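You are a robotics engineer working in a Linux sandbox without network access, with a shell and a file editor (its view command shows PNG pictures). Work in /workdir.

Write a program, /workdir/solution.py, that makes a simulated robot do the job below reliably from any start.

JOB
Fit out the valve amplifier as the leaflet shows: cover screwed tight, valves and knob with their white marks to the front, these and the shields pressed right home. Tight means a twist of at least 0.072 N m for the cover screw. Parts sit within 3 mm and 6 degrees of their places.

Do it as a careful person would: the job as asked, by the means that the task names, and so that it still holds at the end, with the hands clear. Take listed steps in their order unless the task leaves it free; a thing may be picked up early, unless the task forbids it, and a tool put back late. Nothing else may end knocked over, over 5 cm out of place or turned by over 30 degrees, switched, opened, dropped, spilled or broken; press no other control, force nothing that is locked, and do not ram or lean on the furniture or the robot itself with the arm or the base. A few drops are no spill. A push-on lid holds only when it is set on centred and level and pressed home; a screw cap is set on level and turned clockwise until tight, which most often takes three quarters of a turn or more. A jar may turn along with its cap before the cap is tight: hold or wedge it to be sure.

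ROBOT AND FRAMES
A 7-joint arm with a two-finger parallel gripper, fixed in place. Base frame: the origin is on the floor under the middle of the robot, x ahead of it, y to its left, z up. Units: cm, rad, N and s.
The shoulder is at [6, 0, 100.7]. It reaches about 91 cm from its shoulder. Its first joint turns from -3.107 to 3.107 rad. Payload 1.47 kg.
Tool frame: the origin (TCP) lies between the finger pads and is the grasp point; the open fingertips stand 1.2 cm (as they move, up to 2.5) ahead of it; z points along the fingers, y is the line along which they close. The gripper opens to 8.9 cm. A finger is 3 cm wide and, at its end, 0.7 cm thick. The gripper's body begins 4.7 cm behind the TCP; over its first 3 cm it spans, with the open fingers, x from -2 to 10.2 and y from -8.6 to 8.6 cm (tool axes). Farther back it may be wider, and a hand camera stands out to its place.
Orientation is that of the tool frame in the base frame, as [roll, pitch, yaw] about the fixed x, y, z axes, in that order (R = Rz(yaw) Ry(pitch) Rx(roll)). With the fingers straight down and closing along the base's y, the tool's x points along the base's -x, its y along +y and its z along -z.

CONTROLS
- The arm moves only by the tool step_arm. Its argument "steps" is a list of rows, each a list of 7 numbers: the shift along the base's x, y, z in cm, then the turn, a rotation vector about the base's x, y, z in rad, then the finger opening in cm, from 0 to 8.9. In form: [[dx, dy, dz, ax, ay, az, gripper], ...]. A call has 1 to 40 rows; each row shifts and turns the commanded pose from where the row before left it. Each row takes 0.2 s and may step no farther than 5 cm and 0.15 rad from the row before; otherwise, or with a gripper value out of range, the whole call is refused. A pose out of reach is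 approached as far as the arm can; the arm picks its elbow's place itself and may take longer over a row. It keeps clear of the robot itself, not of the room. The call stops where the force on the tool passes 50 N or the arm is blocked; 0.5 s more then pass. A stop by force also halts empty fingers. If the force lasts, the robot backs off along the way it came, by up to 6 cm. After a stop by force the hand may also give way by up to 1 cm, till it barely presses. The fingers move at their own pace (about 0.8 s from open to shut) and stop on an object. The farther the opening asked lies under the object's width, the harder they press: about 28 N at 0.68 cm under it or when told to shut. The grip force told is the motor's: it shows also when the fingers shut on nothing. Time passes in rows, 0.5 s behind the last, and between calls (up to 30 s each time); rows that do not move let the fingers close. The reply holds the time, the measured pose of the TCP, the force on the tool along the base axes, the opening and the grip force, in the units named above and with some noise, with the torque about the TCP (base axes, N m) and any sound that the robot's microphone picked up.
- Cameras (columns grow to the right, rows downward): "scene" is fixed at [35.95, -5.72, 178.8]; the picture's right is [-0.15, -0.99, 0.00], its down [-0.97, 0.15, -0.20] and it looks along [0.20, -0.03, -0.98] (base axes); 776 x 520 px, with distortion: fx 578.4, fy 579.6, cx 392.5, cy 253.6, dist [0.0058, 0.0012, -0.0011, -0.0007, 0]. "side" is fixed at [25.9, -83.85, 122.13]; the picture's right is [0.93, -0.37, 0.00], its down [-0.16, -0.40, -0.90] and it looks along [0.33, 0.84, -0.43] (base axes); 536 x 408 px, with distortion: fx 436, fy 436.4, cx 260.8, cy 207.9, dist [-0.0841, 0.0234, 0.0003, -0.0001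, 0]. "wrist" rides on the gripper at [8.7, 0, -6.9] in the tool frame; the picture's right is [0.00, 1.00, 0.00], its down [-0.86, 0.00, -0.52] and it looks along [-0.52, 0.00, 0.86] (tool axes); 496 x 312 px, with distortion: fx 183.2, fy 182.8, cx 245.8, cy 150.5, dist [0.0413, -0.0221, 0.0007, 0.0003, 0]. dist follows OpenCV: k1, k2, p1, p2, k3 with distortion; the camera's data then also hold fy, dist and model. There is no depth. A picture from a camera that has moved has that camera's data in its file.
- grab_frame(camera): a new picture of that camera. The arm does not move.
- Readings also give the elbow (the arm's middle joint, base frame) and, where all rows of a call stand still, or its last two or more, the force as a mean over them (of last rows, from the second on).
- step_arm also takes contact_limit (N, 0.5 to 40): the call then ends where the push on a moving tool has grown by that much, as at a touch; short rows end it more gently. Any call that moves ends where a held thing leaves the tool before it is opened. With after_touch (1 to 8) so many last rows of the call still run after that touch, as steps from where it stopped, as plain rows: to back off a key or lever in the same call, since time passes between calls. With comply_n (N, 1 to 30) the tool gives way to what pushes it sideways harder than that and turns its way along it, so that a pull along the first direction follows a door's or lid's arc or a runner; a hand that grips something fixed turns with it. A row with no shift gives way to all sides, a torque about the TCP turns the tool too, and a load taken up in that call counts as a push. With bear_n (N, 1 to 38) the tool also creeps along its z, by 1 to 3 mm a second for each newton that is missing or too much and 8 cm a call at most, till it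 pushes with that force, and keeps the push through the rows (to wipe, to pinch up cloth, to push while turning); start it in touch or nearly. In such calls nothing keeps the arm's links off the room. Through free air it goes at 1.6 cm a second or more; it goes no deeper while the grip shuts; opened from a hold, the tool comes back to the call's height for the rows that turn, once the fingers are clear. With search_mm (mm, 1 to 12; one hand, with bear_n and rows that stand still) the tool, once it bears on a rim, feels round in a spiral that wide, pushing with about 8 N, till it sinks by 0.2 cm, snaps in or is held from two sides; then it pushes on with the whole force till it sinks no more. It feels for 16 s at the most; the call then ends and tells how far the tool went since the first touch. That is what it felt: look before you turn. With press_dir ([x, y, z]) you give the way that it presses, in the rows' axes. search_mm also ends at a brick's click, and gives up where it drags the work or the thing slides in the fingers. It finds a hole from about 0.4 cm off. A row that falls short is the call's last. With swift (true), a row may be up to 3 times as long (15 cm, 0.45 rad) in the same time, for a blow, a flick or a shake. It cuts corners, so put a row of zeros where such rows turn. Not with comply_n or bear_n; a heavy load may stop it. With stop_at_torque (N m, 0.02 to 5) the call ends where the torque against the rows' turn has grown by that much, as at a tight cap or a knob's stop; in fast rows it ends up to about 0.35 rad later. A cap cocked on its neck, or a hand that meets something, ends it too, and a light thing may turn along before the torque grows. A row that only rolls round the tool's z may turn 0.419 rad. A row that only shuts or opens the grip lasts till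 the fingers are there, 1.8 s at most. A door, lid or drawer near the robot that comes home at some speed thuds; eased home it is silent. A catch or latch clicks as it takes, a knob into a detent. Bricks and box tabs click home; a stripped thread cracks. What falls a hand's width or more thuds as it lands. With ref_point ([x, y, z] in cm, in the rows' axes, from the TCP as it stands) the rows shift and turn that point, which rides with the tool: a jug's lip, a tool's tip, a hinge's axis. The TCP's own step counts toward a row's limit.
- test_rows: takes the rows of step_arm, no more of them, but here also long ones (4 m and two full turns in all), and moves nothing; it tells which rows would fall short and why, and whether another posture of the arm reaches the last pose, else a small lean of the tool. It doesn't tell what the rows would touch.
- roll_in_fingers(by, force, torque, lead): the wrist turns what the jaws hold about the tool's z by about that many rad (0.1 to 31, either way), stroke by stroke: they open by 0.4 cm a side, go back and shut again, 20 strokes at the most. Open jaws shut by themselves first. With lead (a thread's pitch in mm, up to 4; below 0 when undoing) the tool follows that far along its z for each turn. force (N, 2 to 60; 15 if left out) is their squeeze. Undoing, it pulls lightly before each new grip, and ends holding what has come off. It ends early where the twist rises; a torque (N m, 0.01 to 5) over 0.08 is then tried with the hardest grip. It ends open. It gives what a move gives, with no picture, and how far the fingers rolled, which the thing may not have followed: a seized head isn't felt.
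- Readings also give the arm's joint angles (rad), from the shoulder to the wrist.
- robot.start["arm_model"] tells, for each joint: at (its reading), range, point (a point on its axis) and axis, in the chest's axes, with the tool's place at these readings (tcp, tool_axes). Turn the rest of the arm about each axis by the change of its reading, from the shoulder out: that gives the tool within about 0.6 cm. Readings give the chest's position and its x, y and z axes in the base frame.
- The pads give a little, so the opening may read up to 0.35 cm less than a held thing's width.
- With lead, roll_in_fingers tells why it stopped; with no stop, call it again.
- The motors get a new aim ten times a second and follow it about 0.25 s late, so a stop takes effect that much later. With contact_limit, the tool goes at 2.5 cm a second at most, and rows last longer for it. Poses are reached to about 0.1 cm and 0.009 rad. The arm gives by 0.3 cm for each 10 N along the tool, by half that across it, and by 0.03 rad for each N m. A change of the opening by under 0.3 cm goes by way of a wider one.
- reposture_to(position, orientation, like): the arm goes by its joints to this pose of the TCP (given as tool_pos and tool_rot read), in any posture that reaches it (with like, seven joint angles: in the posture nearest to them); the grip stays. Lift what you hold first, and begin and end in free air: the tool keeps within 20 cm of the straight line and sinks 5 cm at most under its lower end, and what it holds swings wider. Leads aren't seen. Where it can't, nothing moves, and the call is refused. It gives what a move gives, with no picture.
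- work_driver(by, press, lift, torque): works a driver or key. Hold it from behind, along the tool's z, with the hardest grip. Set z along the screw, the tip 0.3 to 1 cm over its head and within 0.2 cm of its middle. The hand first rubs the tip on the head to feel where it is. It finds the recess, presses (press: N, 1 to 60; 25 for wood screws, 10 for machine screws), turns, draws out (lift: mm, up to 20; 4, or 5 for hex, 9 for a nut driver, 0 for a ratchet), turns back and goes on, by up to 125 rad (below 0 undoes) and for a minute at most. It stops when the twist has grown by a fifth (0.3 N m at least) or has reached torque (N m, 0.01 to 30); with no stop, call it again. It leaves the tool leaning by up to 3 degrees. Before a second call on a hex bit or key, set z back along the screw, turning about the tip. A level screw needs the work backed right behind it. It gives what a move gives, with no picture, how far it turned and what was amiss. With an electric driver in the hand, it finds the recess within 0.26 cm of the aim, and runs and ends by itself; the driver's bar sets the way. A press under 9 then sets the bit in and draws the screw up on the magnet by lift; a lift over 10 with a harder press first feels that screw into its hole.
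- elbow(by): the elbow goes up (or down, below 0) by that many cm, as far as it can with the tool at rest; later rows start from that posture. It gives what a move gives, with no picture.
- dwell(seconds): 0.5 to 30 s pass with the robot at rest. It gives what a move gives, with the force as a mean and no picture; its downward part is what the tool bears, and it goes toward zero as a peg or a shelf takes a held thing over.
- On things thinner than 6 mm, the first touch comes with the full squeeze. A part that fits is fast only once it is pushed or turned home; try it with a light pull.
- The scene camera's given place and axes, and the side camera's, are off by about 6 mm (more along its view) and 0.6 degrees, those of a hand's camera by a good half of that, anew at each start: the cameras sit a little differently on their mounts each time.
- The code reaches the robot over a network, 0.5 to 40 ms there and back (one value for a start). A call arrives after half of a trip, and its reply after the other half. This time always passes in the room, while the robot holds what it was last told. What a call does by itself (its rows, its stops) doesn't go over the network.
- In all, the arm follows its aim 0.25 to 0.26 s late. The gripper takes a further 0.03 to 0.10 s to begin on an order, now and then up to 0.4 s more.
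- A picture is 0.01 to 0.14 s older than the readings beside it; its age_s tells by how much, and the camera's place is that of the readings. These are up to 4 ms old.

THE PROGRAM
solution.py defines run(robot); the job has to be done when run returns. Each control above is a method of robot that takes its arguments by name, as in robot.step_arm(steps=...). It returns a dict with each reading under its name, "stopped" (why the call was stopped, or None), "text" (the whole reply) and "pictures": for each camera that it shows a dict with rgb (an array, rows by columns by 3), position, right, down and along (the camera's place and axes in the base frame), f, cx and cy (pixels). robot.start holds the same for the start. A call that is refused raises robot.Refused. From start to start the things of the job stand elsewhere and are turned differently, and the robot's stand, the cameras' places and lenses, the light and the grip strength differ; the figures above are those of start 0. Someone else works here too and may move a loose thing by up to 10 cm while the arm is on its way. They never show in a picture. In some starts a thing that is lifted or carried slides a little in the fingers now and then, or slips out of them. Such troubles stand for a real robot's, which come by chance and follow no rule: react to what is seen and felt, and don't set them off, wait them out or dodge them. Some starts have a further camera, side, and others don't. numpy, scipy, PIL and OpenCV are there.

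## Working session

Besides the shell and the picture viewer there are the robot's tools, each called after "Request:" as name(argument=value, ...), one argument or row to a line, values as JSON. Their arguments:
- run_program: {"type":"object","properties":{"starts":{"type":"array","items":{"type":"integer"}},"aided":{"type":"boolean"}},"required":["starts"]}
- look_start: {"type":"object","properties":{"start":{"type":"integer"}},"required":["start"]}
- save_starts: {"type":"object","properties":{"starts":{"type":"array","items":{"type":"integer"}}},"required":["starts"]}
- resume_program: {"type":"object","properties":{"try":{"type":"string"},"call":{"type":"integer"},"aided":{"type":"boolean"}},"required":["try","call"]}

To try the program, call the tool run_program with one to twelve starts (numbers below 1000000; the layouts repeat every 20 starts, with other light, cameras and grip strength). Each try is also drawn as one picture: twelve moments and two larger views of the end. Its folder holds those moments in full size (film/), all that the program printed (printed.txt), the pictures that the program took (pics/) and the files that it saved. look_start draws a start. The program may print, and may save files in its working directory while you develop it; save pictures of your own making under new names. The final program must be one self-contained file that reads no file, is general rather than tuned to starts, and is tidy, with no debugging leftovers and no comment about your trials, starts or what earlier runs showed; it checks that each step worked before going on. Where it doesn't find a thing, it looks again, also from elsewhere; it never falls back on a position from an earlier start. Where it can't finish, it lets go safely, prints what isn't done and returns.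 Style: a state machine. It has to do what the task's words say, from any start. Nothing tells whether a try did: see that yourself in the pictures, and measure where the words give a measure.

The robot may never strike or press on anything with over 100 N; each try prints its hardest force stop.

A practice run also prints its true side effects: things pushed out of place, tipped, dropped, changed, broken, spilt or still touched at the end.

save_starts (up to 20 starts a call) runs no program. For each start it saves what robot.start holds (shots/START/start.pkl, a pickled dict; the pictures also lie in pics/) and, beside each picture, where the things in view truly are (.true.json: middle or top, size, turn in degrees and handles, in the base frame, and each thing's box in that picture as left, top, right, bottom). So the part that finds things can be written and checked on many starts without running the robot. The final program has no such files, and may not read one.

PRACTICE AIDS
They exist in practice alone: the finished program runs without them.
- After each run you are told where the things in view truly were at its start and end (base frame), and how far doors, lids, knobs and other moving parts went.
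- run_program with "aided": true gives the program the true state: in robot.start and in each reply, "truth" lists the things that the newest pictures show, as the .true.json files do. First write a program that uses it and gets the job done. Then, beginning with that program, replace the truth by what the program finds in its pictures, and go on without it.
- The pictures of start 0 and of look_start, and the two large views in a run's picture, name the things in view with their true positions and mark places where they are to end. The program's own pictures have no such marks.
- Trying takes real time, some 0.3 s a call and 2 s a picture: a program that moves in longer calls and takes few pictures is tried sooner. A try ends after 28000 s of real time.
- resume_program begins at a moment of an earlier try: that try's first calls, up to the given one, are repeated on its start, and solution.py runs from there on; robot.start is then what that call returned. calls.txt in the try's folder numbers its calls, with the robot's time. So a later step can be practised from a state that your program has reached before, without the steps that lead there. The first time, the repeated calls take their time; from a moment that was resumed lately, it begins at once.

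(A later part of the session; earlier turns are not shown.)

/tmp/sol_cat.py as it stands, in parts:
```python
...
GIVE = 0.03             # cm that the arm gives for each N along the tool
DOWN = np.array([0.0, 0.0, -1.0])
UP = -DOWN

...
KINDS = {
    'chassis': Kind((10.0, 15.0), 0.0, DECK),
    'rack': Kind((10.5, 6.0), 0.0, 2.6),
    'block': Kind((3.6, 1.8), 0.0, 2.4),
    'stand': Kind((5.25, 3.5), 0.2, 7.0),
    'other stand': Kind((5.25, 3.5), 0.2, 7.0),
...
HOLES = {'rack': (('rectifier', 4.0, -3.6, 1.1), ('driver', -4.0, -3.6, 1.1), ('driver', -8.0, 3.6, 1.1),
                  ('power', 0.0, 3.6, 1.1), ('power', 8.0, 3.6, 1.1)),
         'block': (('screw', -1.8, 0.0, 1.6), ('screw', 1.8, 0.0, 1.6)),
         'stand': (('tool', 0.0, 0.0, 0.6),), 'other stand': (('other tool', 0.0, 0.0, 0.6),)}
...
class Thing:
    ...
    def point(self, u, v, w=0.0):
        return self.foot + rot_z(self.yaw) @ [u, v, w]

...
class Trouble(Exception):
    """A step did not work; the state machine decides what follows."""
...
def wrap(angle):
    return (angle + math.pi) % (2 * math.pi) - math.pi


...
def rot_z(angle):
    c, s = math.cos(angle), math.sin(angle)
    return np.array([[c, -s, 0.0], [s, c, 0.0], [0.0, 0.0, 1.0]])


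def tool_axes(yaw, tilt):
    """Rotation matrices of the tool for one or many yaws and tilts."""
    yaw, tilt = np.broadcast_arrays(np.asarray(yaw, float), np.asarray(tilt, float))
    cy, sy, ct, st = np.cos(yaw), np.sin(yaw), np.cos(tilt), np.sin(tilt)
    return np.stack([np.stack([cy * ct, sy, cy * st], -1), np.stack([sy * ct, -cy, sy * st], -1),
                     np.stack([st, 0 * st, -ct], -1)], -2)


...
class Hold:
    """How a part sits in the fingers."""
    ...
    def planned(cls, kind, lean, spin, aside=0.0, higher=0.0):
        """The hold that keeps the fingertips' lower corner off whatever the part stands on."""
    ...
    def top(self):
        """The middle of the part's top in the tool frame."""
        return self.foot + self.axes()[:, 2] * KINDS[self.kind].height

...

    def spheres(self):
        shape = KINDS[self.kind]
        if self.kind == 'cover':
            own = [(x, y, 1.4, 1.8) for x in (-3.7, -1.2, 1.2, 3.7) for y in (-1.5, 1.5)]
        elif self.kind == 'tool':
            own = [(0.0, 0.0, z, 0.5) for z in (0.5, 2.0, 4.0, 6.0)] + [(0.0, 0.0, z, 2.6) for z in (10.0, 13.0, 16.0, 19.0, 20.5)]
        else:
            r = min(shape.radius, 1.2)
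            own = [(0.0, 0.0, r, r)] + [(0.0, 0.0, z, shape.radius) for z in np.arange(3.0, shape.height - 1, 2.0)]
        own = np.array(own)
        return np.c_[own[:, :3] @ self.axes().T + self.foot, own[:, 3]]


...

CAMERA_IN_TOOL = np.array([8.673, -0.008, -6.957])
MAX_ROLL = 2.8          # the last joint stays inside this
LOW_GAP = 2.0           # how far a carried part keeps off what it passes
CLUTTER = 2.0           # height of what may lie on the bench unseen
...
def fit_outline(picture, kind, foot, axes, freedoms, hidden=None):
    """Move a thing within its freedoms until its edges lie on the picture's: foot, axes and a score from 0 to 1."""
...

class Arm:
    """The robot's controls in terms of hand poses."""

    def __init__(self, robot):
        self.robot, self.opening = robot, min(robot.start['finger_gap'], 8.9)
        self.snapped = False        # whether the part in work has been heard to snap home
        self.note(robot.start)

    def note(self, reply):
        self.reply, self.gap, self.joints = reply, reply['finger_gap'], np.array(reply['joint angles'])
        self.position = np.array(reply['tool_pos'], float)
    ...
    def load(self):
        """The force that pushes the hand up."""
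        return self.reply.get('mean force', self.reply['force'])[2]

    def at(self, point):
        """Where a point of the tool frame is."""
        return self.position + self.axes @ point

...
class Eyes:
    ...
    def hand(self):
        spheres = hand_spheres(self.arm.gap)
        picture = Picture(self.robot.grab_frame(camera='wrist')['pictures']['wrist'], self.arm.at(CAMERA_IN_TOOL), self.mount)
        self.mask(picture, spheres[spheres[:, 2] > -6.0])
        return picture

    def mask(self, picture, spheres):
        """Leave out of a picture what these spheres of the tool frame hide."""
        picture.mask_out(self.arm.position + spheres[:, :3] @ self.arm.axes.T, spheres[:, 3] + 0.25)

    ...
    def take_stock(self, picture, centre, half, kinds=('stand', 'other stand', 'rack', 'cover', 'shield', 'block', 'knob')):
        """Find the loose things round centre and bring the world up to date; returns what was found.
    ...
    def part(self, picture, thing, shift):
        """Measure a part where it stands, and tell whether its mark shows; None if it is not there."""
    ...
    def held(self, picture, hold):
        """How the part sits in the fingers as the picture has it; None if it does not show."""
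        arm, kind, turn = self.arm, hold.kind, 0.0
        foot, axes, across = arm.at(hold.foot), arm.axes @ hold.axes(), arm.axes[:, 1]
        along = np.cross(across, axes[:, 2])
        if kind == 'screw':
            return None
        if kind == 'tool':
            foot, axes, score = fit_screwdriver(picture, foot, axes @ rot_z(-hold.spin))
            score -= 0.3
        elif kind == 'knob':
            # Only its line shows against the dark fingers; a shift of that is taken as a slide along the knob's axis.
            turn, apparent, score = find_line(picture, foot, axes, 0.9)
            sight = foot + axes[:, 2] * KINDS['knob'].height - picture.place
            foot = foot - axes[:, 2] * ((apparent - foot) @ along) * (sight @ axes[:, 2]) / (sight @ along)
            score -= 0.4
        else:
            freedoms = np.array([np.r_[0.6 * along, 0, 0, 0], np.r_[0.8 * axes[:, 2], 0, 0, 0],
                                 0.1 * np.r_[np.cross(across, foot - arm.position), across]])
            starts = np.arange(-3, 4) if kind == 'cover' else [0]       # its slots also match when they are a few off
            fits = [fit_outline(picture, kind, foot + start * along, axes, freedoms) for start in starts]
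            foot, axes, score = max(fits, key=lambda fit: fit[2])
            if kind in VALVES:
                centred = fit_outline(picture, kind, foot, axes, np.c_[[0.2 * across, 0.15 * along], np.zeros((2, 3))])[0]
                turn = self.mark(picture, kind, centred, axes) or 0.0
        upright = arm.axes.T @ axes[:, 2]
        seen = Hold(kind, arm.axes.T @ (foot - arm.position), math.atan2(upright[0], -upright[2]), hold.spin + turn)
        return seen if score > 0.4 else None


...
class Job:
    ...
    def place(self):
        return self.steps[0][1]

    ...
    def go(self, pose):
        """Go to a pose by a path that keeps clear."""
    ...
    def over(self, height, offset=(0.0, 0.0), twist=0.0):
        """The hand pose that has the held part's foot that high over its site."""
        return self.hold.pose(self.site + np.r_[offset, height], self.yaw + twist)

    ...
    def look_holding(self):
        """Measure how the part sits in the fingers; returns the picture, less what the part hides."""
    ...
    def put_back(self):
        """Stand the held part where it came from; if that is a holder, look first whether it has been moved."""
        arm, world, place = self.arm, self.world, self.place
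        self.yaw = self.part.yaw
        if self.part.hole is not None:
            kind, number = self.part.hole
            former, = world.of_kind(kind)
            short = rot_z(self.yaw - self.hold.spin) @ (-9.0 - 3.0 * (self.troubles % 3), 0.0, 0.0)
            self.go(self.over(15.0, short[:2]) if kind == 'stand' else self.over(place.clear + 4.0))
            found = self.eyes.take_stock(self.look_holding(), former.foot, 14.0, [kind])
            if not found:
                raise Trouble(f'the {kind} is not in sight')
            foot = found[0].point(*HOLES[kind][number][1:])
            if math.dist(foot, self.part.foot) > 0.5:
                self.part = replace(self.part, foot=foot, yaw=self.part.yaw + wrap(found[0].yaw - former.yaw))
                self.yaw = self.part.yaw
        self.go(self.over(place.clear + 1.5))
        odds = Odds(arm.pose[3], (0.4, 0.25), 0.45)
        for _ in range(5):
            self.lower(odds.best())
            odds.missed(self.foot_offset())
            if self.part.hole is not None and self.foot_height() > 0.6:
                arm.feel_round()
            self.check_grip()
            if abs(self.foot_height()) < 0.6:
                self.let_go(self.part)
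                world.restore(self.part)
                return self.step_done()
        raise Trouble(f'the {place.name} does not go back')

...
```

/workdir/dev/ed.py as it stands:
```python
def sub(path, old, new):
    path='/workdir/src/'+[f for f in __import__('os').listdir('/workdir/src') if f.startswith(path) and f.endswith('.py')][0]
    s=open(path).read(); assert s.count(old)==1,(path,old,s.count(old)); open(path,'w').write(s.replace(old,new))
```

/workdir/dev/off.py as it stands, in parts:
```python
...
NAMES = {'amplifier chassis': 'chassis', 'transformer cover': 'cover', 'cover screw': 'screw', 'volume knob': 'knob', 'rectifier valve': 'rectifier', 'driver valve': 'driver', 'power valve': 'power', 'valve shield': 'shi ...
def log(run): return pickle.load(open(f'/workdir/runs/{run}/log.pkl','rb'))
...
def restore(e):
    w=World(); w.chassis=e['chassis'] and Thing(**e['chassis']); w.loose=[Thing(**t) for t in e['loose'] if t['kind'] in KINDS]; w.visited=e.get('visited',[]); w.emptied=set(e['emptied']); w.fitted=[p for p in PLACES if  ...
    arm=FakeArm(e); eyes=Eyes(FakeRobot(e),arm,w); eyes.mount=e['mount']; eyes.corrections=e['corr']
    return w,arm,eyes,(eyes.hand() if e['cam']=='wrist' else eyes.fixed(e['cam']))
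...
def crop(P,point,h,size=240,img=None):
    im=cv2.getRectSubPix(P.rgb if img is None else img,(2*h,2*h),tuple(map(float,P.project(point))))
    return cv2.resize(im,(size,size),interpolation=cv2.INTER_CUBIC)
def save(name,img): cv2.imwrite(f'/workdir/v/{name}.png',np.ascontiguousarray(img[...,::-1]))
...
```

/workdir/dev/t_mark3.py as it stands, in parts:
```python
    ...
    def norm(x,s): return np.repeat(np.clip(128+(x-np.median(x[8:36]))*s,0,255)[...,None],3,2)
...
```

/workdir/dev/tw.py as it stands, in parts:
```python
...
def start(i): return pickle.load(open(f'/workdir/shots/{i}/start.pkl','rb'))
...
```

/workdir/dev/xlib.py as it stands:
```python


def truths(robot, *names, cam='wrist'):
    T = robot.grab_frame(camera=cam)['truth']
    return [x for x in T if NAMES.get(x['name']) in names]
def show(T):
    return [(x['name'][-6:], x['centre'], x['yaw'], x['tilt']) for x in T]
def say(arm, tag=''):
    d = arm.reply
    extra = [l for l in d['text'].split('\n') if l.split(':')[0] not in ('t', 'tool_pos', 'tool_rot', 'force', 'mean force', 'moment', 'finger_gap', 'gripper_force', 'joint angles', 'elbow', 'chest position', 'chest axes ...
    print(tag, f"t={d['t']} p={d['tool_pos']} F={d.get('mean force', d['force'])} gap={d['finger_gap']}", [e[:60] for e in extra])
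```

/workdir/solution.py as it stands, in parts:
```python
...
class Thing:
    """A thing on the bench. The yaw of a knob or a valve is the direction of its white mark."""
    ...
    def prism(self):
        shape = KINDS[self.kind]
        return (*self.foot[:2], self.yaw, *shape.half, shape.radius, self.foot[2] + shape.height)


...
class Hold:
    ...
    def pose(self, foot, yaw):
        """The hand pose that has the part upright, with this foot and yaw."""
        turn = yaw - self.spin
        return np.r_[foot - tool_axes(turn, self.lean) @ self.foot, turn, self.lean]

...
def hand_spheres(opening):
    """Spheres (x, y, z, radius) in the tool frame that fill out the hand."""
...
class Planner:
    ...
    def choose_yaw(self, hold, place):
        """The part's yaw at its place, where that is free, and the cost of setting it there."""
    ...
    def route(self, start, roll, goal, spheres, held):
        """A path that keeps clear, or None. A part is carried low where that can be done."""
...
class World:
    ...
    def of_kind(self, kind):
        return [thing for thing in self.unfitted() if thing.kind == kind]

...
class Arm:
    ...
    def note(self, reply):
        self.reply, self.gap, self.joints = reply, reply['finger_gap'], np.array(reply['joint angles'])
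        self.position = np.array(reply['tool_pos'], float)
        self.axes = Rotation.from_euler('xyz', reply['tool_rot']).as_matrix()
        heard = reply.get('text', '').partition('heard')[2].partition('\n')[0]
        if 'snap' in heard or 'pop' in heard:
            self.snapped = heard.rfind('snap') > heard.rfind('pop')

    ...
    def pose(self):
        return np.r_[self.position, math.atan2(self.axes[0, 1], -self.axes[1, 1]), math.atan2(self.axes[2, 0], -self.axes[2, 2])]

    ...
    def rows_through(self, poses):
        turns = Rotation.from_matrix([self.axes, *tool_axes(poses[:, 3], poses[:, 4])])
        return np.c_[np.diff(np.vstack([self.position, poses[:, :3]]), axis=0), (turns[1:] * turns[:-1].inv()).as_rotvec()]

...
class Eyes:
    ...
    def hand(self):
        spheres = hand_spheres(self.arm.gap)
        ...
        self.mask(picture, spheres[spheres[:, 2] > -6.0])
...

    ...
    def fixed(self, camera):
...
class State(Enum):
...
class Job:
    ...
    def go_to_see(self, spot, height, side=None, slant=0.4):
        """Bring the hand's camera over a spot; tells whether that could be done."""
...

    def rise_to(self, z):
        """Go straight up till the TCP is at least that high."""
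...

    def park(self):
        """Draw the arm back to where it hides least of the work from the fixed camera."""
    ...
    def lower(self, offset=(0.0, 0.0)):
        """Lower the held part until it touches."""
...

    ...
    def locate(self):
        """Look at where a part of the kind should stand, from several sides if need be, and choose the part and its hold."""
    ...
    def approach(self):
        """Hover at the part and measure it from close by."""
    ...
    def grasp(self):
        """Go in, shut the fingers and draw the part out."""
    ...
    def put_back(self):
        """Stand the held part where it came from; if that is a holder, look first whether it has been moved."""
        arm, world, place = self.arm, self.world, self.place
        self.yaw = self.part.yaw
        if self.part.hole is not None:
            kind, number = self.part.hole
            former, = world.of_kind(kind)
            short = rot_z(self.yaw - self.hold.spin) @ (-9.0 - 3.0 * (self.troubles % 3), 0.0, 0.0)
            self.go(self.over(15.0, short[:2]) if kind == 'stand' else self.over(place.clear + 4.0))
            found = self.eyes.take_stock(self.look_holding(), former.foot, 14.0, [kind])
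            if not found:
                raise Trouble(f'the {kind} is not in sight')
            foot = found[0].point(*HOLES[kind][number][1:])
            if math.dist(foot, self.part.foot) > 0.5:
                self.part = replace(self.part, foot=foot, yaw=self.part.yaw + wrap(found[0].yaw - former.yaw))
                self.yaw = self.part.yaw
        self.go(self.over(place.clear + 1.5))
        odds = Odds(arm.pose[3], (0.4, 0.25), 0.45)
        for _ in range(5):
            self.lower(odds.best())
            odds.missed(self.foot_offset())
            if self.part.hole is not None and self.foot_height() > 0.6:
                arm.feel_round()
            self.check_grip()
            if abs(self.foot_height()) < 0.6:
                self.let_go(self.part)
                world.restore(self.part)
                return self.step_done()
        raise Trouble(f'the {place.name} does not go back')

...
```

```bash
cd /workdir && cat > /tmp/e.py <<'E'
exec(open('dev/ed.py').read())
sub('e', """        self.mask(picture, spheres[spheres[:, 2] > -6.0])
""", """        self.mask(picture, spheres[spheres[:, 2] > -6.0])
        picture.free[round(picture.centre[1] + BODY_EDGE * picture.focal[1]):] = 0
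""")
sub('e', """

class Arm:""", """BODY_EDGE = 0.69        # slope of the hand camera's line of sight past the gripper's body


class Arm:""")
E
python3 /tmp/e.py; cat > dev/t9.py <<'E'
exec(open('dev/off.py').read())
import collections
S=pickle.load(open('dev/held.pkl','rb')); G=collections.defaultdict(list)
for run,e,first,foot,tilt in S:
    w,arm,eyes,P=restore(e); h=Hold(**e['hold']); kind=h.kind
    f,axes,across=arm.at(h.foot),arm.axes@h.axes(),arm.axes[:,1]; along=np.cross(across,axes[:,2])
    fr=np.array([np.r_[0.6*along,0,0,0],np.r_[0.8*axes[:,2],0,0,0],0.1*np.r_[np.cross(across,f-arm.position),across]])
    full=fit_outline(P,kind,f,axes,fr); ax=fit_outline(P,kind,f,axes,fr[1:2]); H=KINDS[kind].height/2
    def err(r): d=r[0]+r[1][:,2]*H-foot-UP*H; return np.array([d@along,d[2],math.degrees(math.acos(min(r[1][2,2],1)))-tilt])
    G[kind].append((full[2]-ax[2],*err(full),*err(ax)))
    if full[2]-ax[2]>0.035 or abs(err(ax)[1])>0.35 or abs(err(ax)[0])>0.22 or tilt>1: print(run,e['n'],e['state'],kind,round(math.degrees(h.lean)),'tilt',tilt,'scores',round(full[2],2),round(ax[2],2),'full',err(full),'ax',err(ax),'prior',err((f,axes)))
for k in G:
    A=np.array(G[k]); print(k,len(A),np.percentile(A[:,0],[50,90,99]).round(3),'rms',np.sqrt((A**2).mean(0))[1:])
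E
python3 dev/t9.py
```

```text
034_start2 540 carry driver 1 tilt 0 scores 0.73 0.68 full [-0.05  0.09  0.28] ax [ 0.15 -0.16  0.27] prior [0.15 0.09 0.27]
035_start11 189 carry rectifier -13 tilt 1 scores 0.76 0.72 full [-0.25  0.18  1.01] ax [-0.07  0.01 -0.67] prior [-0.07 -0.04 -0.67]
035_start2 171 grasp rectifier -7 tilt 0 scores 0.73 0.69 full [-0.09  0.1   1.06] ax [ 0.04 -0.02  0.11] prior [ 0.04 -0.05  0.11]
035_start2 310 carry shield 0 tilt 0 scores 0.74 0.7 full [ 0.   -0.11  1.39] ax [-0.08 -0.01  0.19] prior [-0.08 -0.15  0.19]
035_start2 341 grasp shield 0 tilt 0 scores 0.59 0.54 full [ 0.22 -0.2   0.34] ax [-0.04 -0.06  0.12] prior [-0.04 -0.15  0.12]
035_start3 372 carry shield 0 tilt 0 scores 0.7 0.65 full [0.03 0.04 0.49] ax [-0.18  0.19  0.3 ] prior [-0.18 -0.01  0.3 ]
035_start4 471 carry power 0 tilt 0 scores 0.75 0.71 full [ 0.21 -0.31  1.47] ax [-0.09  0.    0.24] prior [-0.09 -0.05  0.24]
035_start8 685 carry driver -6 tilt 2 scores 0.82 0.82 full [ 0.2  -0.22 -1.54] ax [ 0.14 -0.17 -1.79] prior [ 0.14 -0.21 -1.79]
036_start14 653 carry shield 0 tilt 0 scores 0.7 0.66 full [-0.02 -0.    1.51] ax [0.01 0.03 0.12] prior [ 0.01 -0.01  0.12]
036_start15 393 grasp power 0 tilt 0 scores 0.76 0.72 full [ 0.08 -0.17  1.04] ax [-0.05 -0.04  0.12] prior [-0.05  0.02  0.12]
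036_start17 377 carry power 0 tilt 1 scores 0.8 0.77 full [-0.09 -0.05 -0.37] ax [-0.09 -0.1  -0.73] prior [-0.09 -0.02 -0.73]
036_start18 310 grasp shield 0 tilt 0 scores 0.62 0.57 full [ 0.21 -0.25  0.44] ax [ 0.03 -0.16  0.43] prior [ 0.03 -0.19  0.43]
036_start5 309 carry shield 0 tilt 0 scores 0.76 0.73 full [0.03 0.08 1.05] ax [-0.03  0.16  0.21] prior [-0.03  0.07  0.21]
036_start5 340 grasp shield 0 tilt 0 scores 0.55 0.51 full [0.11 0.05 1.49] ax [0.02 0.1  0.26] prior [0.02 0.05 0.26]
036_start5 424 carry power -7 tilt 1 scores 0.65 0.61 full [-0.41  0.63  1.35] ax [-0.05  1.68 -0.8 ] prior [-0.05  1.4  -0.8 ]
036_start5 426 carry power -5 tilt 3 scores 0.7 0.63 full [-0.02  0.04 -0.42] ax [-0.44  0.56 -2.75] prior [-0.44  0.66 -2.75]
036_start6 269 carry driver 0 tilt 0 scores 0.75 0.67 full [-0.04  0.22  0.15] ax [ 0.12 -0.03  0.15] prior [0.12 0.14 0.15]
036_start9 379 grasp shield 0 tilt 0 scores 0.62 0.58 full [ 0.05 -0.1   1.18] ax [-0.08 -0.07  0.32] prior [-0.08 -0.1   0.32]
038_start108 275 grasp driver -13 tilt 0 scores 0.65 0.6 full [-0.11  0.23  2.11] ax [0.02 0.11 0.23] prior [0.02 0.05 0.23]
038_start111 171 carry rectifier -13 tilt 0 scores 0.76 0.71 full [-0.06  0.15  1.57] ax [0.03 0.04 0.15] prior [0.03 0.02 0.15]
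038_start111 262 grasp driver 0 tilt 0 scores 0.67 0.63 full [-0.19  0.14  3.51] ax [-0.03  0.06  0.21] prior [-0.03 -0.03  0.21]
038_start111 265 carry driver 0 tilt 0 scores 0.76 0.72 full [-0.18  0.1   2.82] ax [-0.07 -0.01  0.26] prior [-0.07 -0.04  0.26]
038_start111 387 carry power -7 tilt 1 scores 0.77 0.73 full [ 0.   -0.15  0.07] ax [-0.2  -0.02 -0.57] prior [-0.2  -0.03 -0.57]
038_start111 431 grasp power -19 tilt 0 scores 0.75 0.71 full [ 0.13 -0.18  0.6 ] ax [-0.06 -0.12  0.32] prior [-0.06 -0.08  0.32]
038_start111 434 carry power -19 tilt 0 scores 0.79 0.74 full [ 0.02 -0.07  0.67] ax [-0.08 -0.07  0.32] prior [-0.08  0.    0.32]
038_start122 231 carry driver -7 tilt 0 scores 0.79 0.74 full [0.01 0.1  1.09] ax [0.08 0.07 0.22] prior [0.08 0.13 0.22]
038_start122 282 carry driver -7 tilt 0 scores 0.83 0.79 full [-0.08  0.15  0.43] ax [0.01 0.11 0.18] prior [0.01 0.11 0.18]
038_start122 327 carry shield 0 tilt 0 scores 0.73 0.68 full [-0.11  0.12  1.29] ax [-0.05  0.11  0.11] prior [-0.05  0.07  0.11]
038_start133 409 grasp power 0 tilt 0 scores 0.71 0.67 full [ 0.24 -0.21  1.58] ax [-0.03  0.09  0.39] prior [-0.03  0.09  0.39]
038_start19 267 carry driver -7 tilt 2 scores 0.77 0.73 full [0.04 0.02 0.07] ax [-0.02  0.14 -1.8 ] prior [-0.02  0.   -1.8 ]
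038_start7 299 carry shield 0 tilt 0 scores 0.72 0.68 full [0.04 0.04 0.75] ax [ 0.15 -0.    0.15] prior [ 0.15 -0.05  0.15]
038_start7 416 carry power -7 tilt 2 scores 0.62 0.61 full [-0.03  1.48 -0.93] ax [-0.    1.46 -1.66] prior [-0.    1.75 -1.66]
038_start7 418 carry power -3 tilt 3 scores 0.66 0.57 full [-0.14  0.1  -0.29] ax [ 0.31  0.92 -2.79] prior [ 0.31  0.94 -2.79]
038_start7 420 carry power -6 tilt 2 scores 0.66 0.64 full [-0.01 -0.04 -0.86] ax [-0.13  0.09 -1.6 ] prior [-0.13  0.07 -1.6 ]
038_start7 552 carry power -10 tilt 2 scores 0.67 0.67 full [ 0.05 -0.08 -1.51] ax [ 0.08 -0.08 -1.43] prior [ 0.08 -0.07 -1.43]
039_start140 192 carry rectifier 0 tilt 0 scores 0.78 0.75 full [-0.15  0.12  0.6 ] ax [ 0.08 -0.13  0.21] prior [ 0.08 -0.08  0.21]
039_start143 295 carry shield 0 tilt 0 scores 0.77 0.73 full [-0.    0.1   0.77] ax [0.04 0.1  0.47] prior [0.04 0.07 0.47]
039_start143 331 carry shield 0 tilt 1 scores 0.73 0.68 full [-0.01  0.15  0.38] ax [ 0.01  0.19 -0.81] prior [ 0.01  0.1  -0.81]
039_start145 316 carry shield 0 tilt 0 scores 0.75 0.7 full [ 0.01 -0.01  0.87] ax [ 0.1  -0.04  0.24] prior [ 0.1  -0.08  0.24]
039_start146 372 carry shield -7 tilt 0 scores 0.64 0.6 full [-0.02 -0.04  1.18] ax [ 0.07 -0.07  0.11] prior [ 0.07 -0.09  0.11]
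039_start147 399 grasp power 0 tilt 0 scores 0.72 0.68 full [ 0.06 -0.32  1.16] ax [-0.09 -0.17  0.15] prior [-0.09 -0.15  0.15]
039_start147 448 grasp power -7 tilt 0 scores 0.73 0.69 full [ 0.32 -0.22  1.32] ax [ 0.04 -0.07  0.04] prior [ 0.04 -0.05  0.04]
039_start147 451 carry power -7 tilt 0 scores 0.71 0.68 full [ 0.12 -0.24  1.49] ax [ 0.01 -0.14  0.11] prior [ 0.01 -0.11  0.11]
039_start149 325 carry shield 0 tilt 0 scores 0.75 0.7 full [0.08 0.09 1.31] ax [0.14 0.08 0.29] prior [0.14 0.06 0.29]
039_start149 360 carry shield 0 tilt 0 scores 0.73 0.68 full [0.04 0.02 1.23] ax [0.1  0.02 0.21] prior [ 0.1  -0.01  0.21]
039_start151 270 grasp driver 0 tilt 0 scores 0.68 0.64 full [-0.16  0.04  2.21] ax [-0.08  0.    0.09] prior [-0.08 -0.01  0.09]
039_start151 273 carry driver 0 tilt 0 scores 0.75 0.71 full [-0.06  0.08  2.77] ax [-0.03  0.    0.19] prior [-0.03  0.    0.19]
039_start151 427 grasp power -19 tilt 0 scores 0.72 0.65 full [ 0.01 -0.09  0.47] ax [-0.06 -0.11  0.4 ] prior [-0.06 -0.06  0.4 ]
039_start151 432 carry power -22 tilt 4 scores 0.73 0.75 full [-0.09  0.01  0.5 ] ax [-0.23  0.3  -3.85] prior [-0.23  0.3  -3.85]
039_start151 534 carry power -14 tilt 4 scores 0.79 0.75 full [-0.1 -0.  -1.5] ax [-0.36  0.16 -3.67] prior [-0.36  0.15 -3.67]
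rectifier 88 [0.01 0.02 0.04] rms [0.09 0.14 0.7  0.06 0.1  0.35]
driver 173 [0.01 0.03 0.05] rms [0.09 0.11 0.82 0.08 0.1  0.36]
power 147 [0.01 0.03 0.07] rms [0.1  0.19 0.7  0.09 0.23 0.67]
shield 132 [0.02 0.04 0.05] rms [0.09 0.09 0.84 0.08 0.08 0.31]
```

```bash
cd /workdir && cat > /tmp/e.py <<'E'
exec(open('dev/ed.py').read())
sub('e', """            starts = np.arange(-3, 4) if kind == 'cover' else [0]       # its slots also match when they are a few off
            fits = [fit_outline(picture, kind, foot + start * along, axes, freedoms) for start in starts]
            foot, axes, score = max(fits, key=lambda fit: fit[2])
""", """            # The cover's slots also match when they are a few off; the tall parts may have slid far down.
            starts = np.outer(np.arange(-3, 4), along) if kind == 'cover' else np.outer((0.0, -1.3, -2.6), axes[:, 2])
            fits = [fit_outline(picture, kind, foot + start, axes, freedoms) for start in starts]
            foot, axes, score = max(fits, key=lambda fit: fit[2] - 0.01 * math.dist(fit[0], foot))
""")
sub('f', """            short = rot_z(self.yaw - self.hold.spin) @ (-9.0 - 3.0 * (self.troubles % 3), 0.0, 0.0)
            self.go(self.over(15.0, short[:2]) if kind == 'stand' else self.over(place.clear + 4.0))
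            found = self.eyes.take_stock(self.look_holding(), former.foot, 14.0, [kind])
            if not found:
                raise Trouble(f'the {kind} is not in sight')
            foot = found[0].point(*HOLES[kind][number][1:])
            if math.dist(foot, self.part.foot) > 0.5:
                self.part = replace(self.part, foot=foot, yaw=self.part.yaw + wrap(found[0].yaw - former.yaw))
""", """            short = self.hold.hidden_ahead(15.0) + 3.0 * (self.troubles % 3)
            self.go(self.over(15.0, -short * rot_z(self.yaw - self.hold.spin)[:2, 0]))
            found = self.eyes.take_stock(self.look_holding(), former.foot, 14.0, [kind])
            if not found and self.troubles < 3:
                raise Trouble(f'the {kind} is not in sight')
            holder = found[0] if found else former
            foot = holder.point(*HOLES[kind][number][1:])
            if math.dist(foot, self.part.foot) > 0.5:
                self.part = replace(self.part, foot=foot, yaw=self.part.yaw + wrap(holder.yaw - former.yaw))
""")
sub('a', """    def spheres(self):
""", """    def hidden_ahead(self, height):
        \"\"\"How far ahead of the part a holder must stand, that far below it, to show past the part's top.\"\"\"
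        shape = KINDS[self.kind]
        ahead, _, below = tool_axes(0.0, self.lean) @ (self.top() - CAMERA_IN_TOOL) * (1, 1, -1)
        return 9.0 + max(ahead + shape.width / 2, 0.0) / max(below, 1.0) * (shape.height + height - 7.0)

    def spheres(self):
""")
sub('b', "CAMERA_IN_TOOL = np.array([8.673, -0.008, -6.957])\n", "")
sub('a', "DOWN = np.array([0.0, 0.0, -1.0])\n", "CAMERA_IN_TOOL = np.array([8.673, -0.008, -6.957])\nDOWN = np.array([0.0, 0.0, -1.0])\n")
E
python3 /tmp/e.py; python3 dev/t8.py s; python3 - <<'E'
exec(open('/workdir/dev/off.py').read())
for l in (0,20,30,45,55,65,75,80): print(l, Hold.planned('tool',math.radians(l),0).hidden_ahead(15))
for k in ('screw','power','driver'): print(k,[round(Hold.planned(k,math.radians(l),0).hidden_ahead(15),1) for l in (-30,0,30)])
E
```

```text
038_start10 436 grasp power -19 [-0.33 -0.31  1.76] [ 0.07 -0.01  0.08]
038_start111 262 grasp driver 0 [-0.08  0.15  3.51] [ 0.03 -0.03 -0.  ]
038_start133 290 carry driver -7 [-0.07 -0.37 -4.32] [-0.06  0.02  0.1 ]
039_start150 439 grasp power -19 [-0.45 -0.39  2.17] [-0.   -0.02  0.08]
('driver', -2) 12 nan 0 mean [-0.05  0.13  0.53] sd [0.06 0.09 0.91] prior rms [0.08 0.07 0.16]
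('driver', -1) 69 nan 0 mean [-0.03  0.03 -0.25] sd [0.07 0.11 0.87] prior rms [0.08 0.08 0.18]
('driver', 0) 81 nan 0 mean [-0.02  0.04 -0.1 ] sd [0.05 0.1  0.93] prior rms [0.08 0.07 0.16]
('driver', 1) 9 nan 0 mean [-0.01 -0.02  0.23] sd [0.04 0.04 0.3 ] prior rms [0.05 0.06 0.23]
('power', -3) 8 nan 0 mean [-0.13 -0.16  0.48] sd [0.16 0.14 1.05] prior rms [0.07 0.04 0.2 ]
('power', -2) 2 nan 0 mean [-0.04 -0.08 -0.34] sd [0.03 0.05 0.11] prior rms [0.04 0.12 0.13]
('power', -1) 49 nan 0 mean [ 0.01 -0.02 -0.36] sd [0.08 0.15 0.6 ] prior rms [0.08 0.22 0.19]
('power', 0) 81 nan 0 mean [ 0.01 -0.05 -0.34] sd [0.05 0.11 0.51] prior rms [0.06 0.22 0.17]
('rectifier', -2) 6 nan 0 mean [-0.01  0.06  1.16] sd [0.05 0.1  0.79] prior rms [0.06 0.05 0.21]
('rectifier', -1) 30 nan 0 mean [0.01 0.07 0.23] sd [0.06 0.1  0.6 ] prior rms [0.07 0.18 0.18]
('rectifier', 0) 52 nan 0 mean [0.02 0.09 0.2 ] sd [0.06 0.12 0.54] prior rms [0.07 0.11 0.18]
('shield', -1) 12 nan 0 mean [ 0.01  0.03 -0.52] sd [0.09 0.06 0.82] prior rms [0.06 0.06 0.21]
('shield', 0) 120 nan 0 mean [-0.01 -0.03 -0.65] sd [0.08 0.09 0.55] prior rms [0.08 0.08 0.18]
0 9.0
20 9.0
30 9.0
45 12.569224499686921
55 20.304571213020893
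65 28.74768625069621
75 38.986909280246394
80 45.32241323397738
screw [np.float64(9.0), np.float64(9.0), np.float64(9.0)]
power [9.0, np.float64(9.0), np.float64(9.0)]
driver [9.0, np.float64(9.0), np.float64(9.0)]
```

```bash
cd /workdir && cat > /tmp/e.py <<'E'
exec(open('dev/ed.py').read())
sub('a', "        return 9.0 + max(ahead + shape.width / 2, 0.0) / max(below, 1.0) * (shape.height + height - 7.0)", "        return max(12.0 + (ahead + shape.width / 2) / max(below, 1.0) * (shape.height + height - 7.0), 9.0)")
sub('f', """        if self.part.hole is not None:
            kind, number = self.part.hole
""", """        if self.part.hole is not None and self.troubles % 4 < 3:
            kind, number = self.part.hole
""")
sub('f', "+ 3.0 * (self.troubles % 3)", "+ 3.0 * (self.troubles % 4)")
sub('f', """            if not found and self.troubles < 3:
                raise Trouble(f'the {kind} is not in sight')
            holder = found[0] if found else former
            foot = holder.point(*HOLES[kind][number][1:])
            if math.dist(foot, self.part.foot) > 0.5:
                self.part = replace(self.part, foot=foot, yaw=self.part.yaw + wrap(holder.yaw - former.yaw))
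""", """            if not found:
                raise Trouble(f'the {kind} is not in sight')
            foot = found[0].point(*HOLES[kind][number][1:])
            if math.dist(foot, self.part.foot) > 0.5:
                self.part = replace(self.part, foot=foot, yaw=self.part.yaw + wrap(found[0].yaw - former.yaw))
""")
E
python3 /tmp/e.py
cat > dev/x11.py <<'E'
# drop parts on purpose and photograph them
def experiment(spy, job):
    arm = job.arm; rng = np.random.default_rng(int(abs(spy.start['pictures']['scene']['position'][0] * 1000)))
    s = State.SURVEY
    while s is not State.NEXT: s = getattr(job, s.name.lower())()
    for step in [s for s in job.steps if s[0] == 'fit' and s[1].kind in ('screw', 'knob', 'shield')]:
        job.steps = [step]; kind = step[1].kind
        try:
            job.locate(); job.approach(); job.grasp()
            job.yaw, _ = job.planner.choose_yaw(job.hold, job.place)
            sp = np.r_[hand_spheres(arm.gap), job.hold.spheres()]
            path = job.planner.route(arm.pose, arm.joints[6], job.over(job.place.clear + 2.0), sp, kind)
            k = min(int(rng.integers(2, 12)), len(path) - 2)
            rows = arm.rows_through(path)[:k + 5]
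            steps = [[*map(float, r), float(arm.opening if i < k else KINDS[kind].width + 0.8)] for i, r in enumerate(rows)]
            arm.note(spy.step_arm(steps=steps)); job.holding = False; arm.opening = 8.9
            lost = job.hold.pose(np.zeros(3), 0)[:3] * 0 + path[k][:3] + tool_axes(*path[k][3:]) @ job.hold.foot
            job.rise_to(job.world.bench + 20)
            spy.state = 'far'; job.go_to_see(np.r_[lost[:2], job.world.bench], 24.0)
            T = truths(spy, kind); spy.log[-1]['lost'] = lost
            T = [x for x in T if all(math.dist(x['centre'][:2], t.foot[:2]) > 0.7 for t in job.world.of_kind(kind))]
            if not T: print(kind, 'not seen', lost); continue
            x = min(T, key=lambda x: math.dist(x['centre'][:2], lost[:2])); print(kind, k, lost, x['centre'], x['yaw'], x['tilt'])
            spy.log[-1]['fallen'] = x
            spy.state = 'near'; job.go_to_see(np.array(x['centre']), 18.0); job.eyes.hand(); spy.log[-1]['fallen'] = x
            if x['tilt'] < 10 and kind != 'screw':
                job.world.visited.append(Thing(kind, np.r_[x['centre'][:2], 73.0]).prism()); job.world.loose.append(Thing('knob' if kind == 'knob' else 'other stand', np.r_[x['centre'][:2], 73.0 + (kind == 'shield') * 1.1])) if kind == 'shield' else None
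        except Trouble as t:
            print(kind, 'trouble', t); job.holding = False; arm.opening = 8.9; job.rise_to(job.world.bench + 20)
    spy.state = 'end'; job.surveys = 0; job.park(); job.eyes.fixed('scene')
E
cat > dev/mx.sh <<'E'
#!/bin/bash
# mx.sh "opts" experiment.py
cd /workdir; (cat src/[a-z]_*.py dev/tail.py; echo "$1"; cat dev/xlib.py $2) > solution.py; python3 -m py_compile solution.py && wc -l solution.py
E
chmod +x dev/mx.sh; dev/mx.sh "PEEK=False" dev/x11.py
```

```text
2078 solution.py
```

Request:
run_program(
  starts=[160,162,163,165,167,169],
  aided=true,
)

```text
start 160: the program ran to its end; ended at 126 s after 81 calls; force stops 0; side effects: none; picture: runs/040_start160/film.png
truly, at the start (base frame, cm): amplifier chassis middle [53.8, -8.0, 78.5], turned -90.0 degrees; transformer cover middle [52.6, -36.4, 75.6], turned -88.0 degrees; cover screw middle [62.6, -36.9, 75.6], turned 164.0 degrees; cover screw middle [61.6, -40.3, 75.6], turned 164.0 degrees; volume knob middle [52.9, -27.6, 73.9], turned -50.0 degrees; rectifier valve middle [65.8, 16.9, 79.5], turned -141.0 degrees; driver valve middle [53.3, 23.3, 78.6], turned 159.0 degrees; driver valve middle [57.8, 16.3, 78.6], turned -126.0 degrees; power valve middle [61.3, 23.8, 80.4], turned 144.0 degrees; power valve middle [69.3, 24.3, 80.4], turned -161.0 degrees; valve shield middle [44.2, -31.2, 77.1], turned 180.0 degrees; valve shield middle [45.7, -41.5, 77.1], turned 179.0 degrees; cross screwdriver middle [74.1, -4.0, 74.5], turned -79.0 degrees; electric cross screwdriver middle [72.3, -36.3, 88.9], turned -113.0 degrees; way bar (green end pushed in: it drives in; red: o middle [71.9, -36.1, 83.8], slid to 0.5 (shut -0.5, open 0.5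); valve rack middle [61.5, 20.2, 74.3], turned -86.0 degrees
truly, at the end (base frame, cm): amplifier chassis middle [53.8, -8.0, 78.5], turned -90.0 degrees; transformer cover middle [52.6, -36.4, 75.6], turned -88.0 degrees; cover screw middle [62.6, -26.2, 73.3], turned 174.0 degrees; cover screw middle [64.2, -29.3, 73.3], turned 126.0 degrees; volume knob middle [51.5, -18.8, 79.7], turned -65.0 degrees; rectifier valve middle [65.8, 16.9, 79.5], turned -141.0 degrees; driver valve middle [53.3, 23.3, 78.6], turned 159.0 degrees; driver valve middle [57.8, 16.3, 78.6], turned -126.0 degrees; power valve middle [61.3, 23.8, 80.4], turned 144.0 degrees; power valve middle [69.3, 24.3, 80.4], turned -161.0 degrees; valve shield middle [51.7, -29.4, 75.1], turned -88.0 degrees; valve shield middle [42.2, -32.7, 77.1], turned 179.0 degrees
truly, parts that move: way bar (green end pushed in: it drives in; red: o slides from -5 (shut) to 5 (open) mm: 5 at the start, 5 to 5 on the way, 5 at the end; electric cross screwdriver shaft turns from 0 (shut) to 360 (open) degrees: -0 at the start, -0 to -0 on the way, -0 at the end
screw 11 [ 62.72 -24.86  85.96] [64.2, -29.3, 73.3] 126.0 81
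screw 10 [ 63.76 -27.86  87.73] [64.2, -29.3, 73.3] 126.0 81
knob 9 [ 51.22 -17.75  82.06] [51.5, -18.8, 79.7] -65.0 0
shield 5 [ 45.89 -25.93  80.76] [51.7, -29.4, 75.1] -88.0 90
shield trouble the shield no longer stands as it did

start 162: the program ran to its end; ended at 126 s after 83 calls; force stops 0; side effects: triode shield on the floor; picture: runs/040_start162/film.png
truly, at the start (base frame, cm): amplifier chassis middle [63.8, 7.0, 78.5], turned -90.0 degrees; transformer cover middle [65.7, -20.1, 75.6], turned -88.0 degrees; cover screw middle [74.9, -19.0, 75.6], turned -180.0 degrees; cover screw middle [74.9, -22.6, 75.6], turned -180.0 degrees; volume knob middle [82.0, -7.8, 73.9], turned -10.0 degrees; rectifier valve middle [67.1, 27.9, 79.5], turned -137.0 degrees; driver valve middle [54.2, 33.4, 78.6], turned 163.0 degrees; driver valve middle [59.1, 26.9, 78.6], turned -122.0 degrees; power valve middle [62.1, 34.5, 80.4], turned 148.0 degrees; power valve middle [70.0, 35.6, 80.4], turned -157.0 degrees; valve shield middle [56.0, -14.8, 77.1], turned 48.0 degrees; valve shield middle [54.3, -25.4, 77.1], turned -154.0 degrees; cover screw block middle [74.9, -20.8, 74.2], turned -90.0 degrees; electric cross screwdriver middle [83.5, -17.8, 88.9], turned -86.0 degrees; way bar (green end pushed in: it drives in; red: o middle [83.0, -17.8, 83.8], slid to 0.5 (shut -0.5, open 0.5)
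truly, at the end (base frame, cm): amplifier chassis middle [63.8, 7.0, 78.5], turned -90.0 degrees; transformer cover middle [65.7, -20.1, 75.6], turned -88.0 degrees; cover screw middle [74.9, -19.0, 75.6], turned -180.0 degrees; cover screw middle [71.0, -22.2, 73.3], turned -81.0 degrees; volume knob middle [81.1, -5.5, 73.9], turned -11.0 degrees; rectifier valve middle [67.1, 27.9, 79.5], turned -137.0 degrees; driver valve middle [54.2, 33.4, 78.6], turned 163.0 degrees; driver valve middle [59.1, 26.9, 78.6], turned -122.0 degrees; power valve middle [62.1, 34.5, 80.4], turned 148.0 degrees; power valve middle [70.0, 35.6, 80.4], turned -157.0 degrees; valve shield middle [56.3, -14.1, 77.1], turned 54.0 degrees; valve shield middle [34.9, -36.2, 2.1], turned 127.0 degrees
truly, parts that move: way bar (green end pushed in: it drives in; red: o slides from -5 (shut) to 5 (open) mm: 5 at the start, 5 to 5 on the way, 5 at the end; electric cross screwdriver shaft turns from 0 (shut) to 360 (open) degrees: -0 at the start, -0 to -0 on the way, -0 at the end
screw 2 [ 73.43 -20.14  78.57] [74.1, -21.4, 76.4] -154.0 0
screw trouble the hand touched something on its way to the screw
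knob 3 [80.98 -5.14 79.96] [81.1, -5.5, 73.9] -11.0 0
shield 5 [ 56.21 -19.71  83.07] [34.9, -36.2, 2.1] 127.0 90
shield 2 [ 56.53 -13.45  76.97] [56.3, -14.1, 77.1] 54.0 0

start 163: the program ran to its end; ended at 140 s after 89 calls; force stops 0; side effects: none; picture: runs/040_start163/film.png
truly, at the start (base frame, cm): amplifier chassis middle [53.8, -3.0, 78.5], turned -90.0 degrees; transformer cover middle [53.9, -26.8, 75.6], turned -83.0 degrees; cover screw middle [62.2, -30.3, 75.6], turned -143.0 degrees; cover screw middle [64.4, -33.2, 75.6], turned -143.0 degrees; volume knob middle [65.4, -23.4, 73.9], turned -55.0 degrees; rectifier valve middle [69.3, 20.9, 79.5], turned -128.0 degrees; driver valve middle [55.7, 24.4, 78.6], turned 172.0 degrees; driver valve middle [61.6, 18.6, 78.6], turned -113.0 degrees; power valve middle [63.4, 26.7, 80.4], turned 157.0 degrees; power valve middle [71.0, 29.0, 80.4], turned -148.0 degrees; valve shield middle [43.3, -25.2, 77.1], turned -178.0 degrees; valve shield middle [47.5, -37.1, 77.1], turned -165.0 degrees; electric cross screwdriver middle [62.7, 43.5, 88.9], turned -90.0 degrees; woofer screw middle [52.3, 38.1, 75.6], turned 180.0 degrees; valve rack middle [64.4, 23.2, 74.3], turned -73.0 degrees; way bar (green end pushed in: it drives in; red: o middle [62.2, 43.5, 83.8], slid to 0.5 (shut -0.5, open 0.5)
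truly, at the end (base frame, cm): amplifier chassis middle [53.8, -3.0, 78.5], turned -90.0 degrees; transformer cover middle [53.9, -26.8, 75.6], turned -83.0 degrees; cover screw middle [57.4, -23.0, 74.0], turned -150.0 degrees; cover screw middle [61.0, -24.8, 73.3], turned 126.0 degrees; volume knob middle [59.4, -22.2, 73.9], turned -78.0 degrees; rectifier valve middle [69.3, 20.9, 79.5], turned -128.0 degrees; driver valve middle [55.7, 24.4, 78.6], turned 172.0 degrees; driver valve middle [61.6, 18.6, 78.6], turned -113.0 degrees; power valve middle [63.4, 26.7, 80.4], turned 157.0 degrees; power valve middle [71.0, 29.0, 80.4], turned -148.0 degrees; valve shield middle [43.3, -25.2, 77.1], turned -178.0 degrees; valve shield middle [51.7, -18.0, 80.8], turned -177.0 degrees
truly, parts that move: way bar (green end pushed in: it drives in; red: o slides from -5 (shut) to 5 (open) mm: 5 at the start, 5 to 5 on the way, 5 at the end; electric cross screwdriver shaft turns from 0 (shut) to 360 (open) degrees: -0 at the start, -0 to -0 on the way, -0 at the end
screw 6 [ 59.85 -25.66  78.75] [60.7, -23.2, 73.3] 60.0 81
screw 7 [ 56.99 -22.07  81.56] [57.4, -23.0, 74.0] -150.0 0
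knob 7 [ 59.75 -21.8   85.01] [59.4, -22.2, 73.9] -78.0 0
shield 2 [ 47.78 -35.6   76.98] [47.4, -36.9, 77.1] -174.0 0
shield 11 [ 52.   -23.63  80.18] [51.7, -18.0, 80.8] -177.0 89

start 165: the program ran to its end; ended at 128 s after 81 calls; force stops 0; side effects: none; picture: runs/040_start165/film.png
truly, at the start (base frame, cm): amplifier chassis middle [53.8, -3.0, 78.5], turned -90.0 degrees; transformer cover middle [53.1, -28.1, 75.6], turned -96.0 degrees; volume knob middle [73.3, -17.8, 73.9], turned 21.0 degrees; rectifier valve middle [63.1, 19.8, 79.5], turned -144.0 degrees; driver valve middle [51.0, 26.8, 78.6], turned 156.0 degrees; driver valve middle [55.1, 19.7, 78.6], turned -129.0 degrees; power valve middle [59.0, 26.9, 80.4], turned 141.0 degrees; power valve middle [67.0, 27.1, 80.4], turned -164.0 degrees; valve shield middle [44.0, -24.0, 77.1], turned 176.0 degrees; valve shield middle [45.4, -31.5, 77.1], turned -159.0 degrees; electric cross screwdriver middle [72.7, -26.6, 88.9], turned -87.0 degrees; way bar (green end pushed in: it drives in; red: o middle [72.2, -26.6, 83.8], slid to 0.5 (shut -0.5, open 0.5); cover screw block middle [64.4, -31.6, 74.2], turned -99.0 degrees; electric cross screwdriver shaft middle [72.8, -26.6, 78.5], turned to -0.0 degrees (shut 0.0, open 360.0); blue screwdriver block middle [72.8, -26.6, 76.5], turned -87.0 degrees; cross screwdriver middle [67.4, 4.7, 74.5], turned -91.0 degrees
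truly, at the end (base frame, cm): amplifier chassis middle [53.8, -3.0, 78.5], turned -90.0 degrees; transformer cover middle [53.1, -28.1, 75.6], turned -96.0 degrees; cover screw middle [61.1, -30.1, 73.3], turned 176.0 degrees; volume knob middle [70.9, -11.9, 74.3], turned -85.0 degrees; rectifier valve middle [63.1, 19.8, 79.5], turned -144.0 degrees; driver valve middle [51.0, 26.8, 78.6], turned 156.0 degrees; driver valve middle [55.1, 19.7, 78.6], turned -129.0 degrees; power valve middle [59.0, 26.9, 80.4], turned 141.0 degrees; power valve middle [67.0, 27.1, 80.4], turned -164.0 degrees; valve shield middle [42.5, -21.4, 77.1], turned 175.0 degrees; valve shield middle [48.2, -27.3, 77.1], turned -153.0 degrees
truly, parts that move: way bar (green end pushed in: it drives in; red: o slides from -5 (shut) to 5 (open) mm: 5 at the start, 5 to 5 on the way, 5 at the end; electric cross screwdriver shaft turns from 0 (shut) to 360 (open) degrees: -0 at the start, -0 to -0 on the way, -0 at the end
screw 8 [ 64.43 -24.03  87.72] [66.1, -21.1, 73.3] 44.0 81
screw 3 [ 61.24 -30.15  77.36] [61.1, -30.1, 73.3] 176.0 81
knob 10 [ 62.99 -11.28  85.96] [70.9, -11.9, 74.3] -85.0 86
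shield trouble the shield no longer stands as it did
shield 5 [ 48.61 -26.51  80.16] [48.2, -27.3, 77.1] -153.0 0

start 167: the program ran to its end; ended at 147 s after 96 calls; force stops 0; side effects: none; picture: runs/040_start167/film.png
truly, at the start (base frame, cm): amplifier chassis middle [65.7, -2.4, 78.5], turned -80.0 degrees; transformer cover middle [65.5, -32.1, 75.6], turned -107.0 degrees; volume knob middle [66.2, -22.7, 73.9], turned -55.0 degrees; rectifier valve middle [69.4, 18.7, 79.5], turned -147.0 degrees; driver valve middle [57.6, 26.2, 78.6], turned 153.0 degrees; driver valve middle [61.4, 18.9, 78.6], turned -132.0 degrees; power valve middle [65.6, 26.0, 80.4], turned 138.0 degrees; power valve middle [73.6, 25.7, 80.4], turned -167.0 degrees; valve shield middle [56.5, -26.0, 77.1], turned 180.0 degrees; valve shield middle [55.9, -33.5, 77.1], turned 152.0 degrees
truly, at the end (base frame, cm): amplifier chassis middle [65.7, -2.4, 78.5], turned -80.0 degrees; transformer cover middle [65.5, -32.2, 75.6], turned -107.0 degrees; volume knob middle [71.6, -22.8, 73.9], turned -57.0 degrees; rectifier valve middle [69.4, 18.7, 79.5], turned -147.0 degrees; driver valve middle [57.6, 26.2, 78.6], turned 153.0 degrees; driver valve middle [61.4, 18.9, 78.6], turned -132.0 degrees; power valve middle [65.6, 26.0, 80.4], turned 138.0 degrees; power valve middle [73.6, 25.7, 80.4], turned -167.0 degrees; valve shield middle [68.9, -17.0, 80.9], turned 162.0 degrees; valve shield middle [62.9, -24.8, 75.1], turned -72.0 degrees
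truly, parts that move: way bar (green end pushed in: it drives in; red: o slides from -5 (shut) to 5 (open) mm: 5 at the start, 5 to 5 on the way, 5 at the end; electric cross screwdriver shaft turns from 0 (shut) to 360 (open) degrees: -0 at the start, -0 to -0 on the way, -0 at the end
screw 9 [ 68.46 -18.73  80.84] [70.2, -18.0, 73.3] 153.0 81
screw 7 [ 70.81 -28.7   85.73] [69.5, -34.1, 73.3] 161.0 81
knob 6 [ 62.33 -18.42  80.84] [71.6, -22.8, 73.9] -57.0 180
shield 10 [ 59.66 -24.17  83.14] [62.9, -24.8, 75.1] -72.0 90
shield 8 [ 58.3  -16.49  80.84] [62.9, -24.8, 75.1] -72.0 90

start 169: the program ran to its end; ended at 136 s after 92 calls; force stops 0; side effects: none; picture: runs/040_start169/film.png
truly, at the start (base frame, cm): amplifier chassis middle [60.1, -6.9, 78.5], turned -87.0 degrees; transformer cover middle [59.4, -35.6, 75.6], turned -85.0 degrees; volume knob middle [69.4, -29.6, 73.9], turned -43.0 degrees; rectifier valve middle [69.7, 13.4, 79.5], turned -142.0 degrees; driver valve middle [57.3, 19.9, 78.6], turned 158.0 degrees; driver valve middle [61.8, 13.0, 78.6], turned -127.0 degrees; power valve middle [65.3, 20.4, 80.4], turned 143.0 degrees; power valve middle [73.3, 20.8, 80.4], turned -162.0 degrees; valve shield middle [50.9, -28.0, 77.1], turned 164.0 degrees; valve shield middle [51.2, -39.1, 77.1], turned 122.0 degrees
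truly, at the end (base frame, cm): amplifier chassis middle [60.1, -6.9, 78.5], turned -87.0 degrees; transformer cover middle [59.4, -35.6, 75.6], turned -85.0 degrees; volume knob middle [61.1, -25.5, 73.9], turned -62.0 degrees; rectifier valve middle [69.7, 13.4, 79.5], turned -142.0 degrees; driver valve middle [57.3, 19.9, 78.6], turned 158.0 degrees; driver valve middle [61.8, 13.0, 78.6], turned -127.0 degrees; power valve middle [65.3, 20.4, 80.4], turned 143.0 degrees; power valve middle [73.3, 20.8, 80.4], turned -162.0 degrees; valve shield middle [50.9, -28.0, 77.1], turned 164.0 degrees; valve shield middle [57.6, -27.0, 77.3], turned 153.0 degrees; foil bag middle [-1.4, -48.9, 75.3], turned -153.0 degrees
truly, parts that move: way bar (green end pushed in: it drives in; red: o slides from -5 (shut) to 5 (open) mm: 5 at the start, 5 to 5 on the way, 5 at the end; electric cross screwdriver shaft turns from 0 (shut) to 360 (open) degrees: -0 at the start, -0 to -0 on the way, -0 at the end
screw 2 [ 68.98 -33.57  77.45] [68.8, -34.8, 76.4] -149.0 0
screw 9 [ 61.95 -29.3   80.25] [62.6, -30.1, 74.0] -111.0 0
knob 8 [ 60.6  -25.25  82.84] [61.1, -25.5, 73.9] -62.0 0
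shield 2 [ 51.61 -37.64  77.05] [51.3, -39.0, 77.1] 129.0 0
shield 10 [ 57.53 -27.65  80.25] [57.6, -27.0, 77.3] 153.0 46
```

```bash
cd /workdir && cat > dev/t10.py <<'E'
exec(open('dev/off.py').read())
S=[]
for d in sorted(glob.glob('runs/040_*')):
    for e in log(d[5:])['log']:
        if 'fallen' in e: S.append((d[5:],e))
pickle.dump(S,open('dev/fallen.pkl','wb'))
for kind in ('screw','knob','shield'):
    ims=[]
    for run,e in S:
        x=e['fallen']
        if NAMES[x['name']]!=kind or x['centre'][2]<70 or (kind!='screw' and x['tilt']<10): continue
        P=restore(e)[3]; c=np.array(x['centre']); h=round({'screw':2.5,'knob':3.5,'shield':7}[kind]*183/np.linalg.norm(P.place-c)); im=crop(P,c,h,200)
        cv2.putText(im,f"{run[-3:]} {e['state']} {x['tilt']}",(2,12),0,0.4,(255,255,0)); ims.append(im)
    ims+= [ims[0]*0]*(-len(ims)%6); save(kind,np.vstack([np.hstack(ims[i:i+6]) for i in range(0,len(ims),6)]))
a,b=cv2.imread('v/knob.png'),cv2.imread('v/shield.png'); cv2.imwrite('v/a.png',np.vstack([a,b]))
E
python3 dev/t10.py
```

```text
(no output)
```

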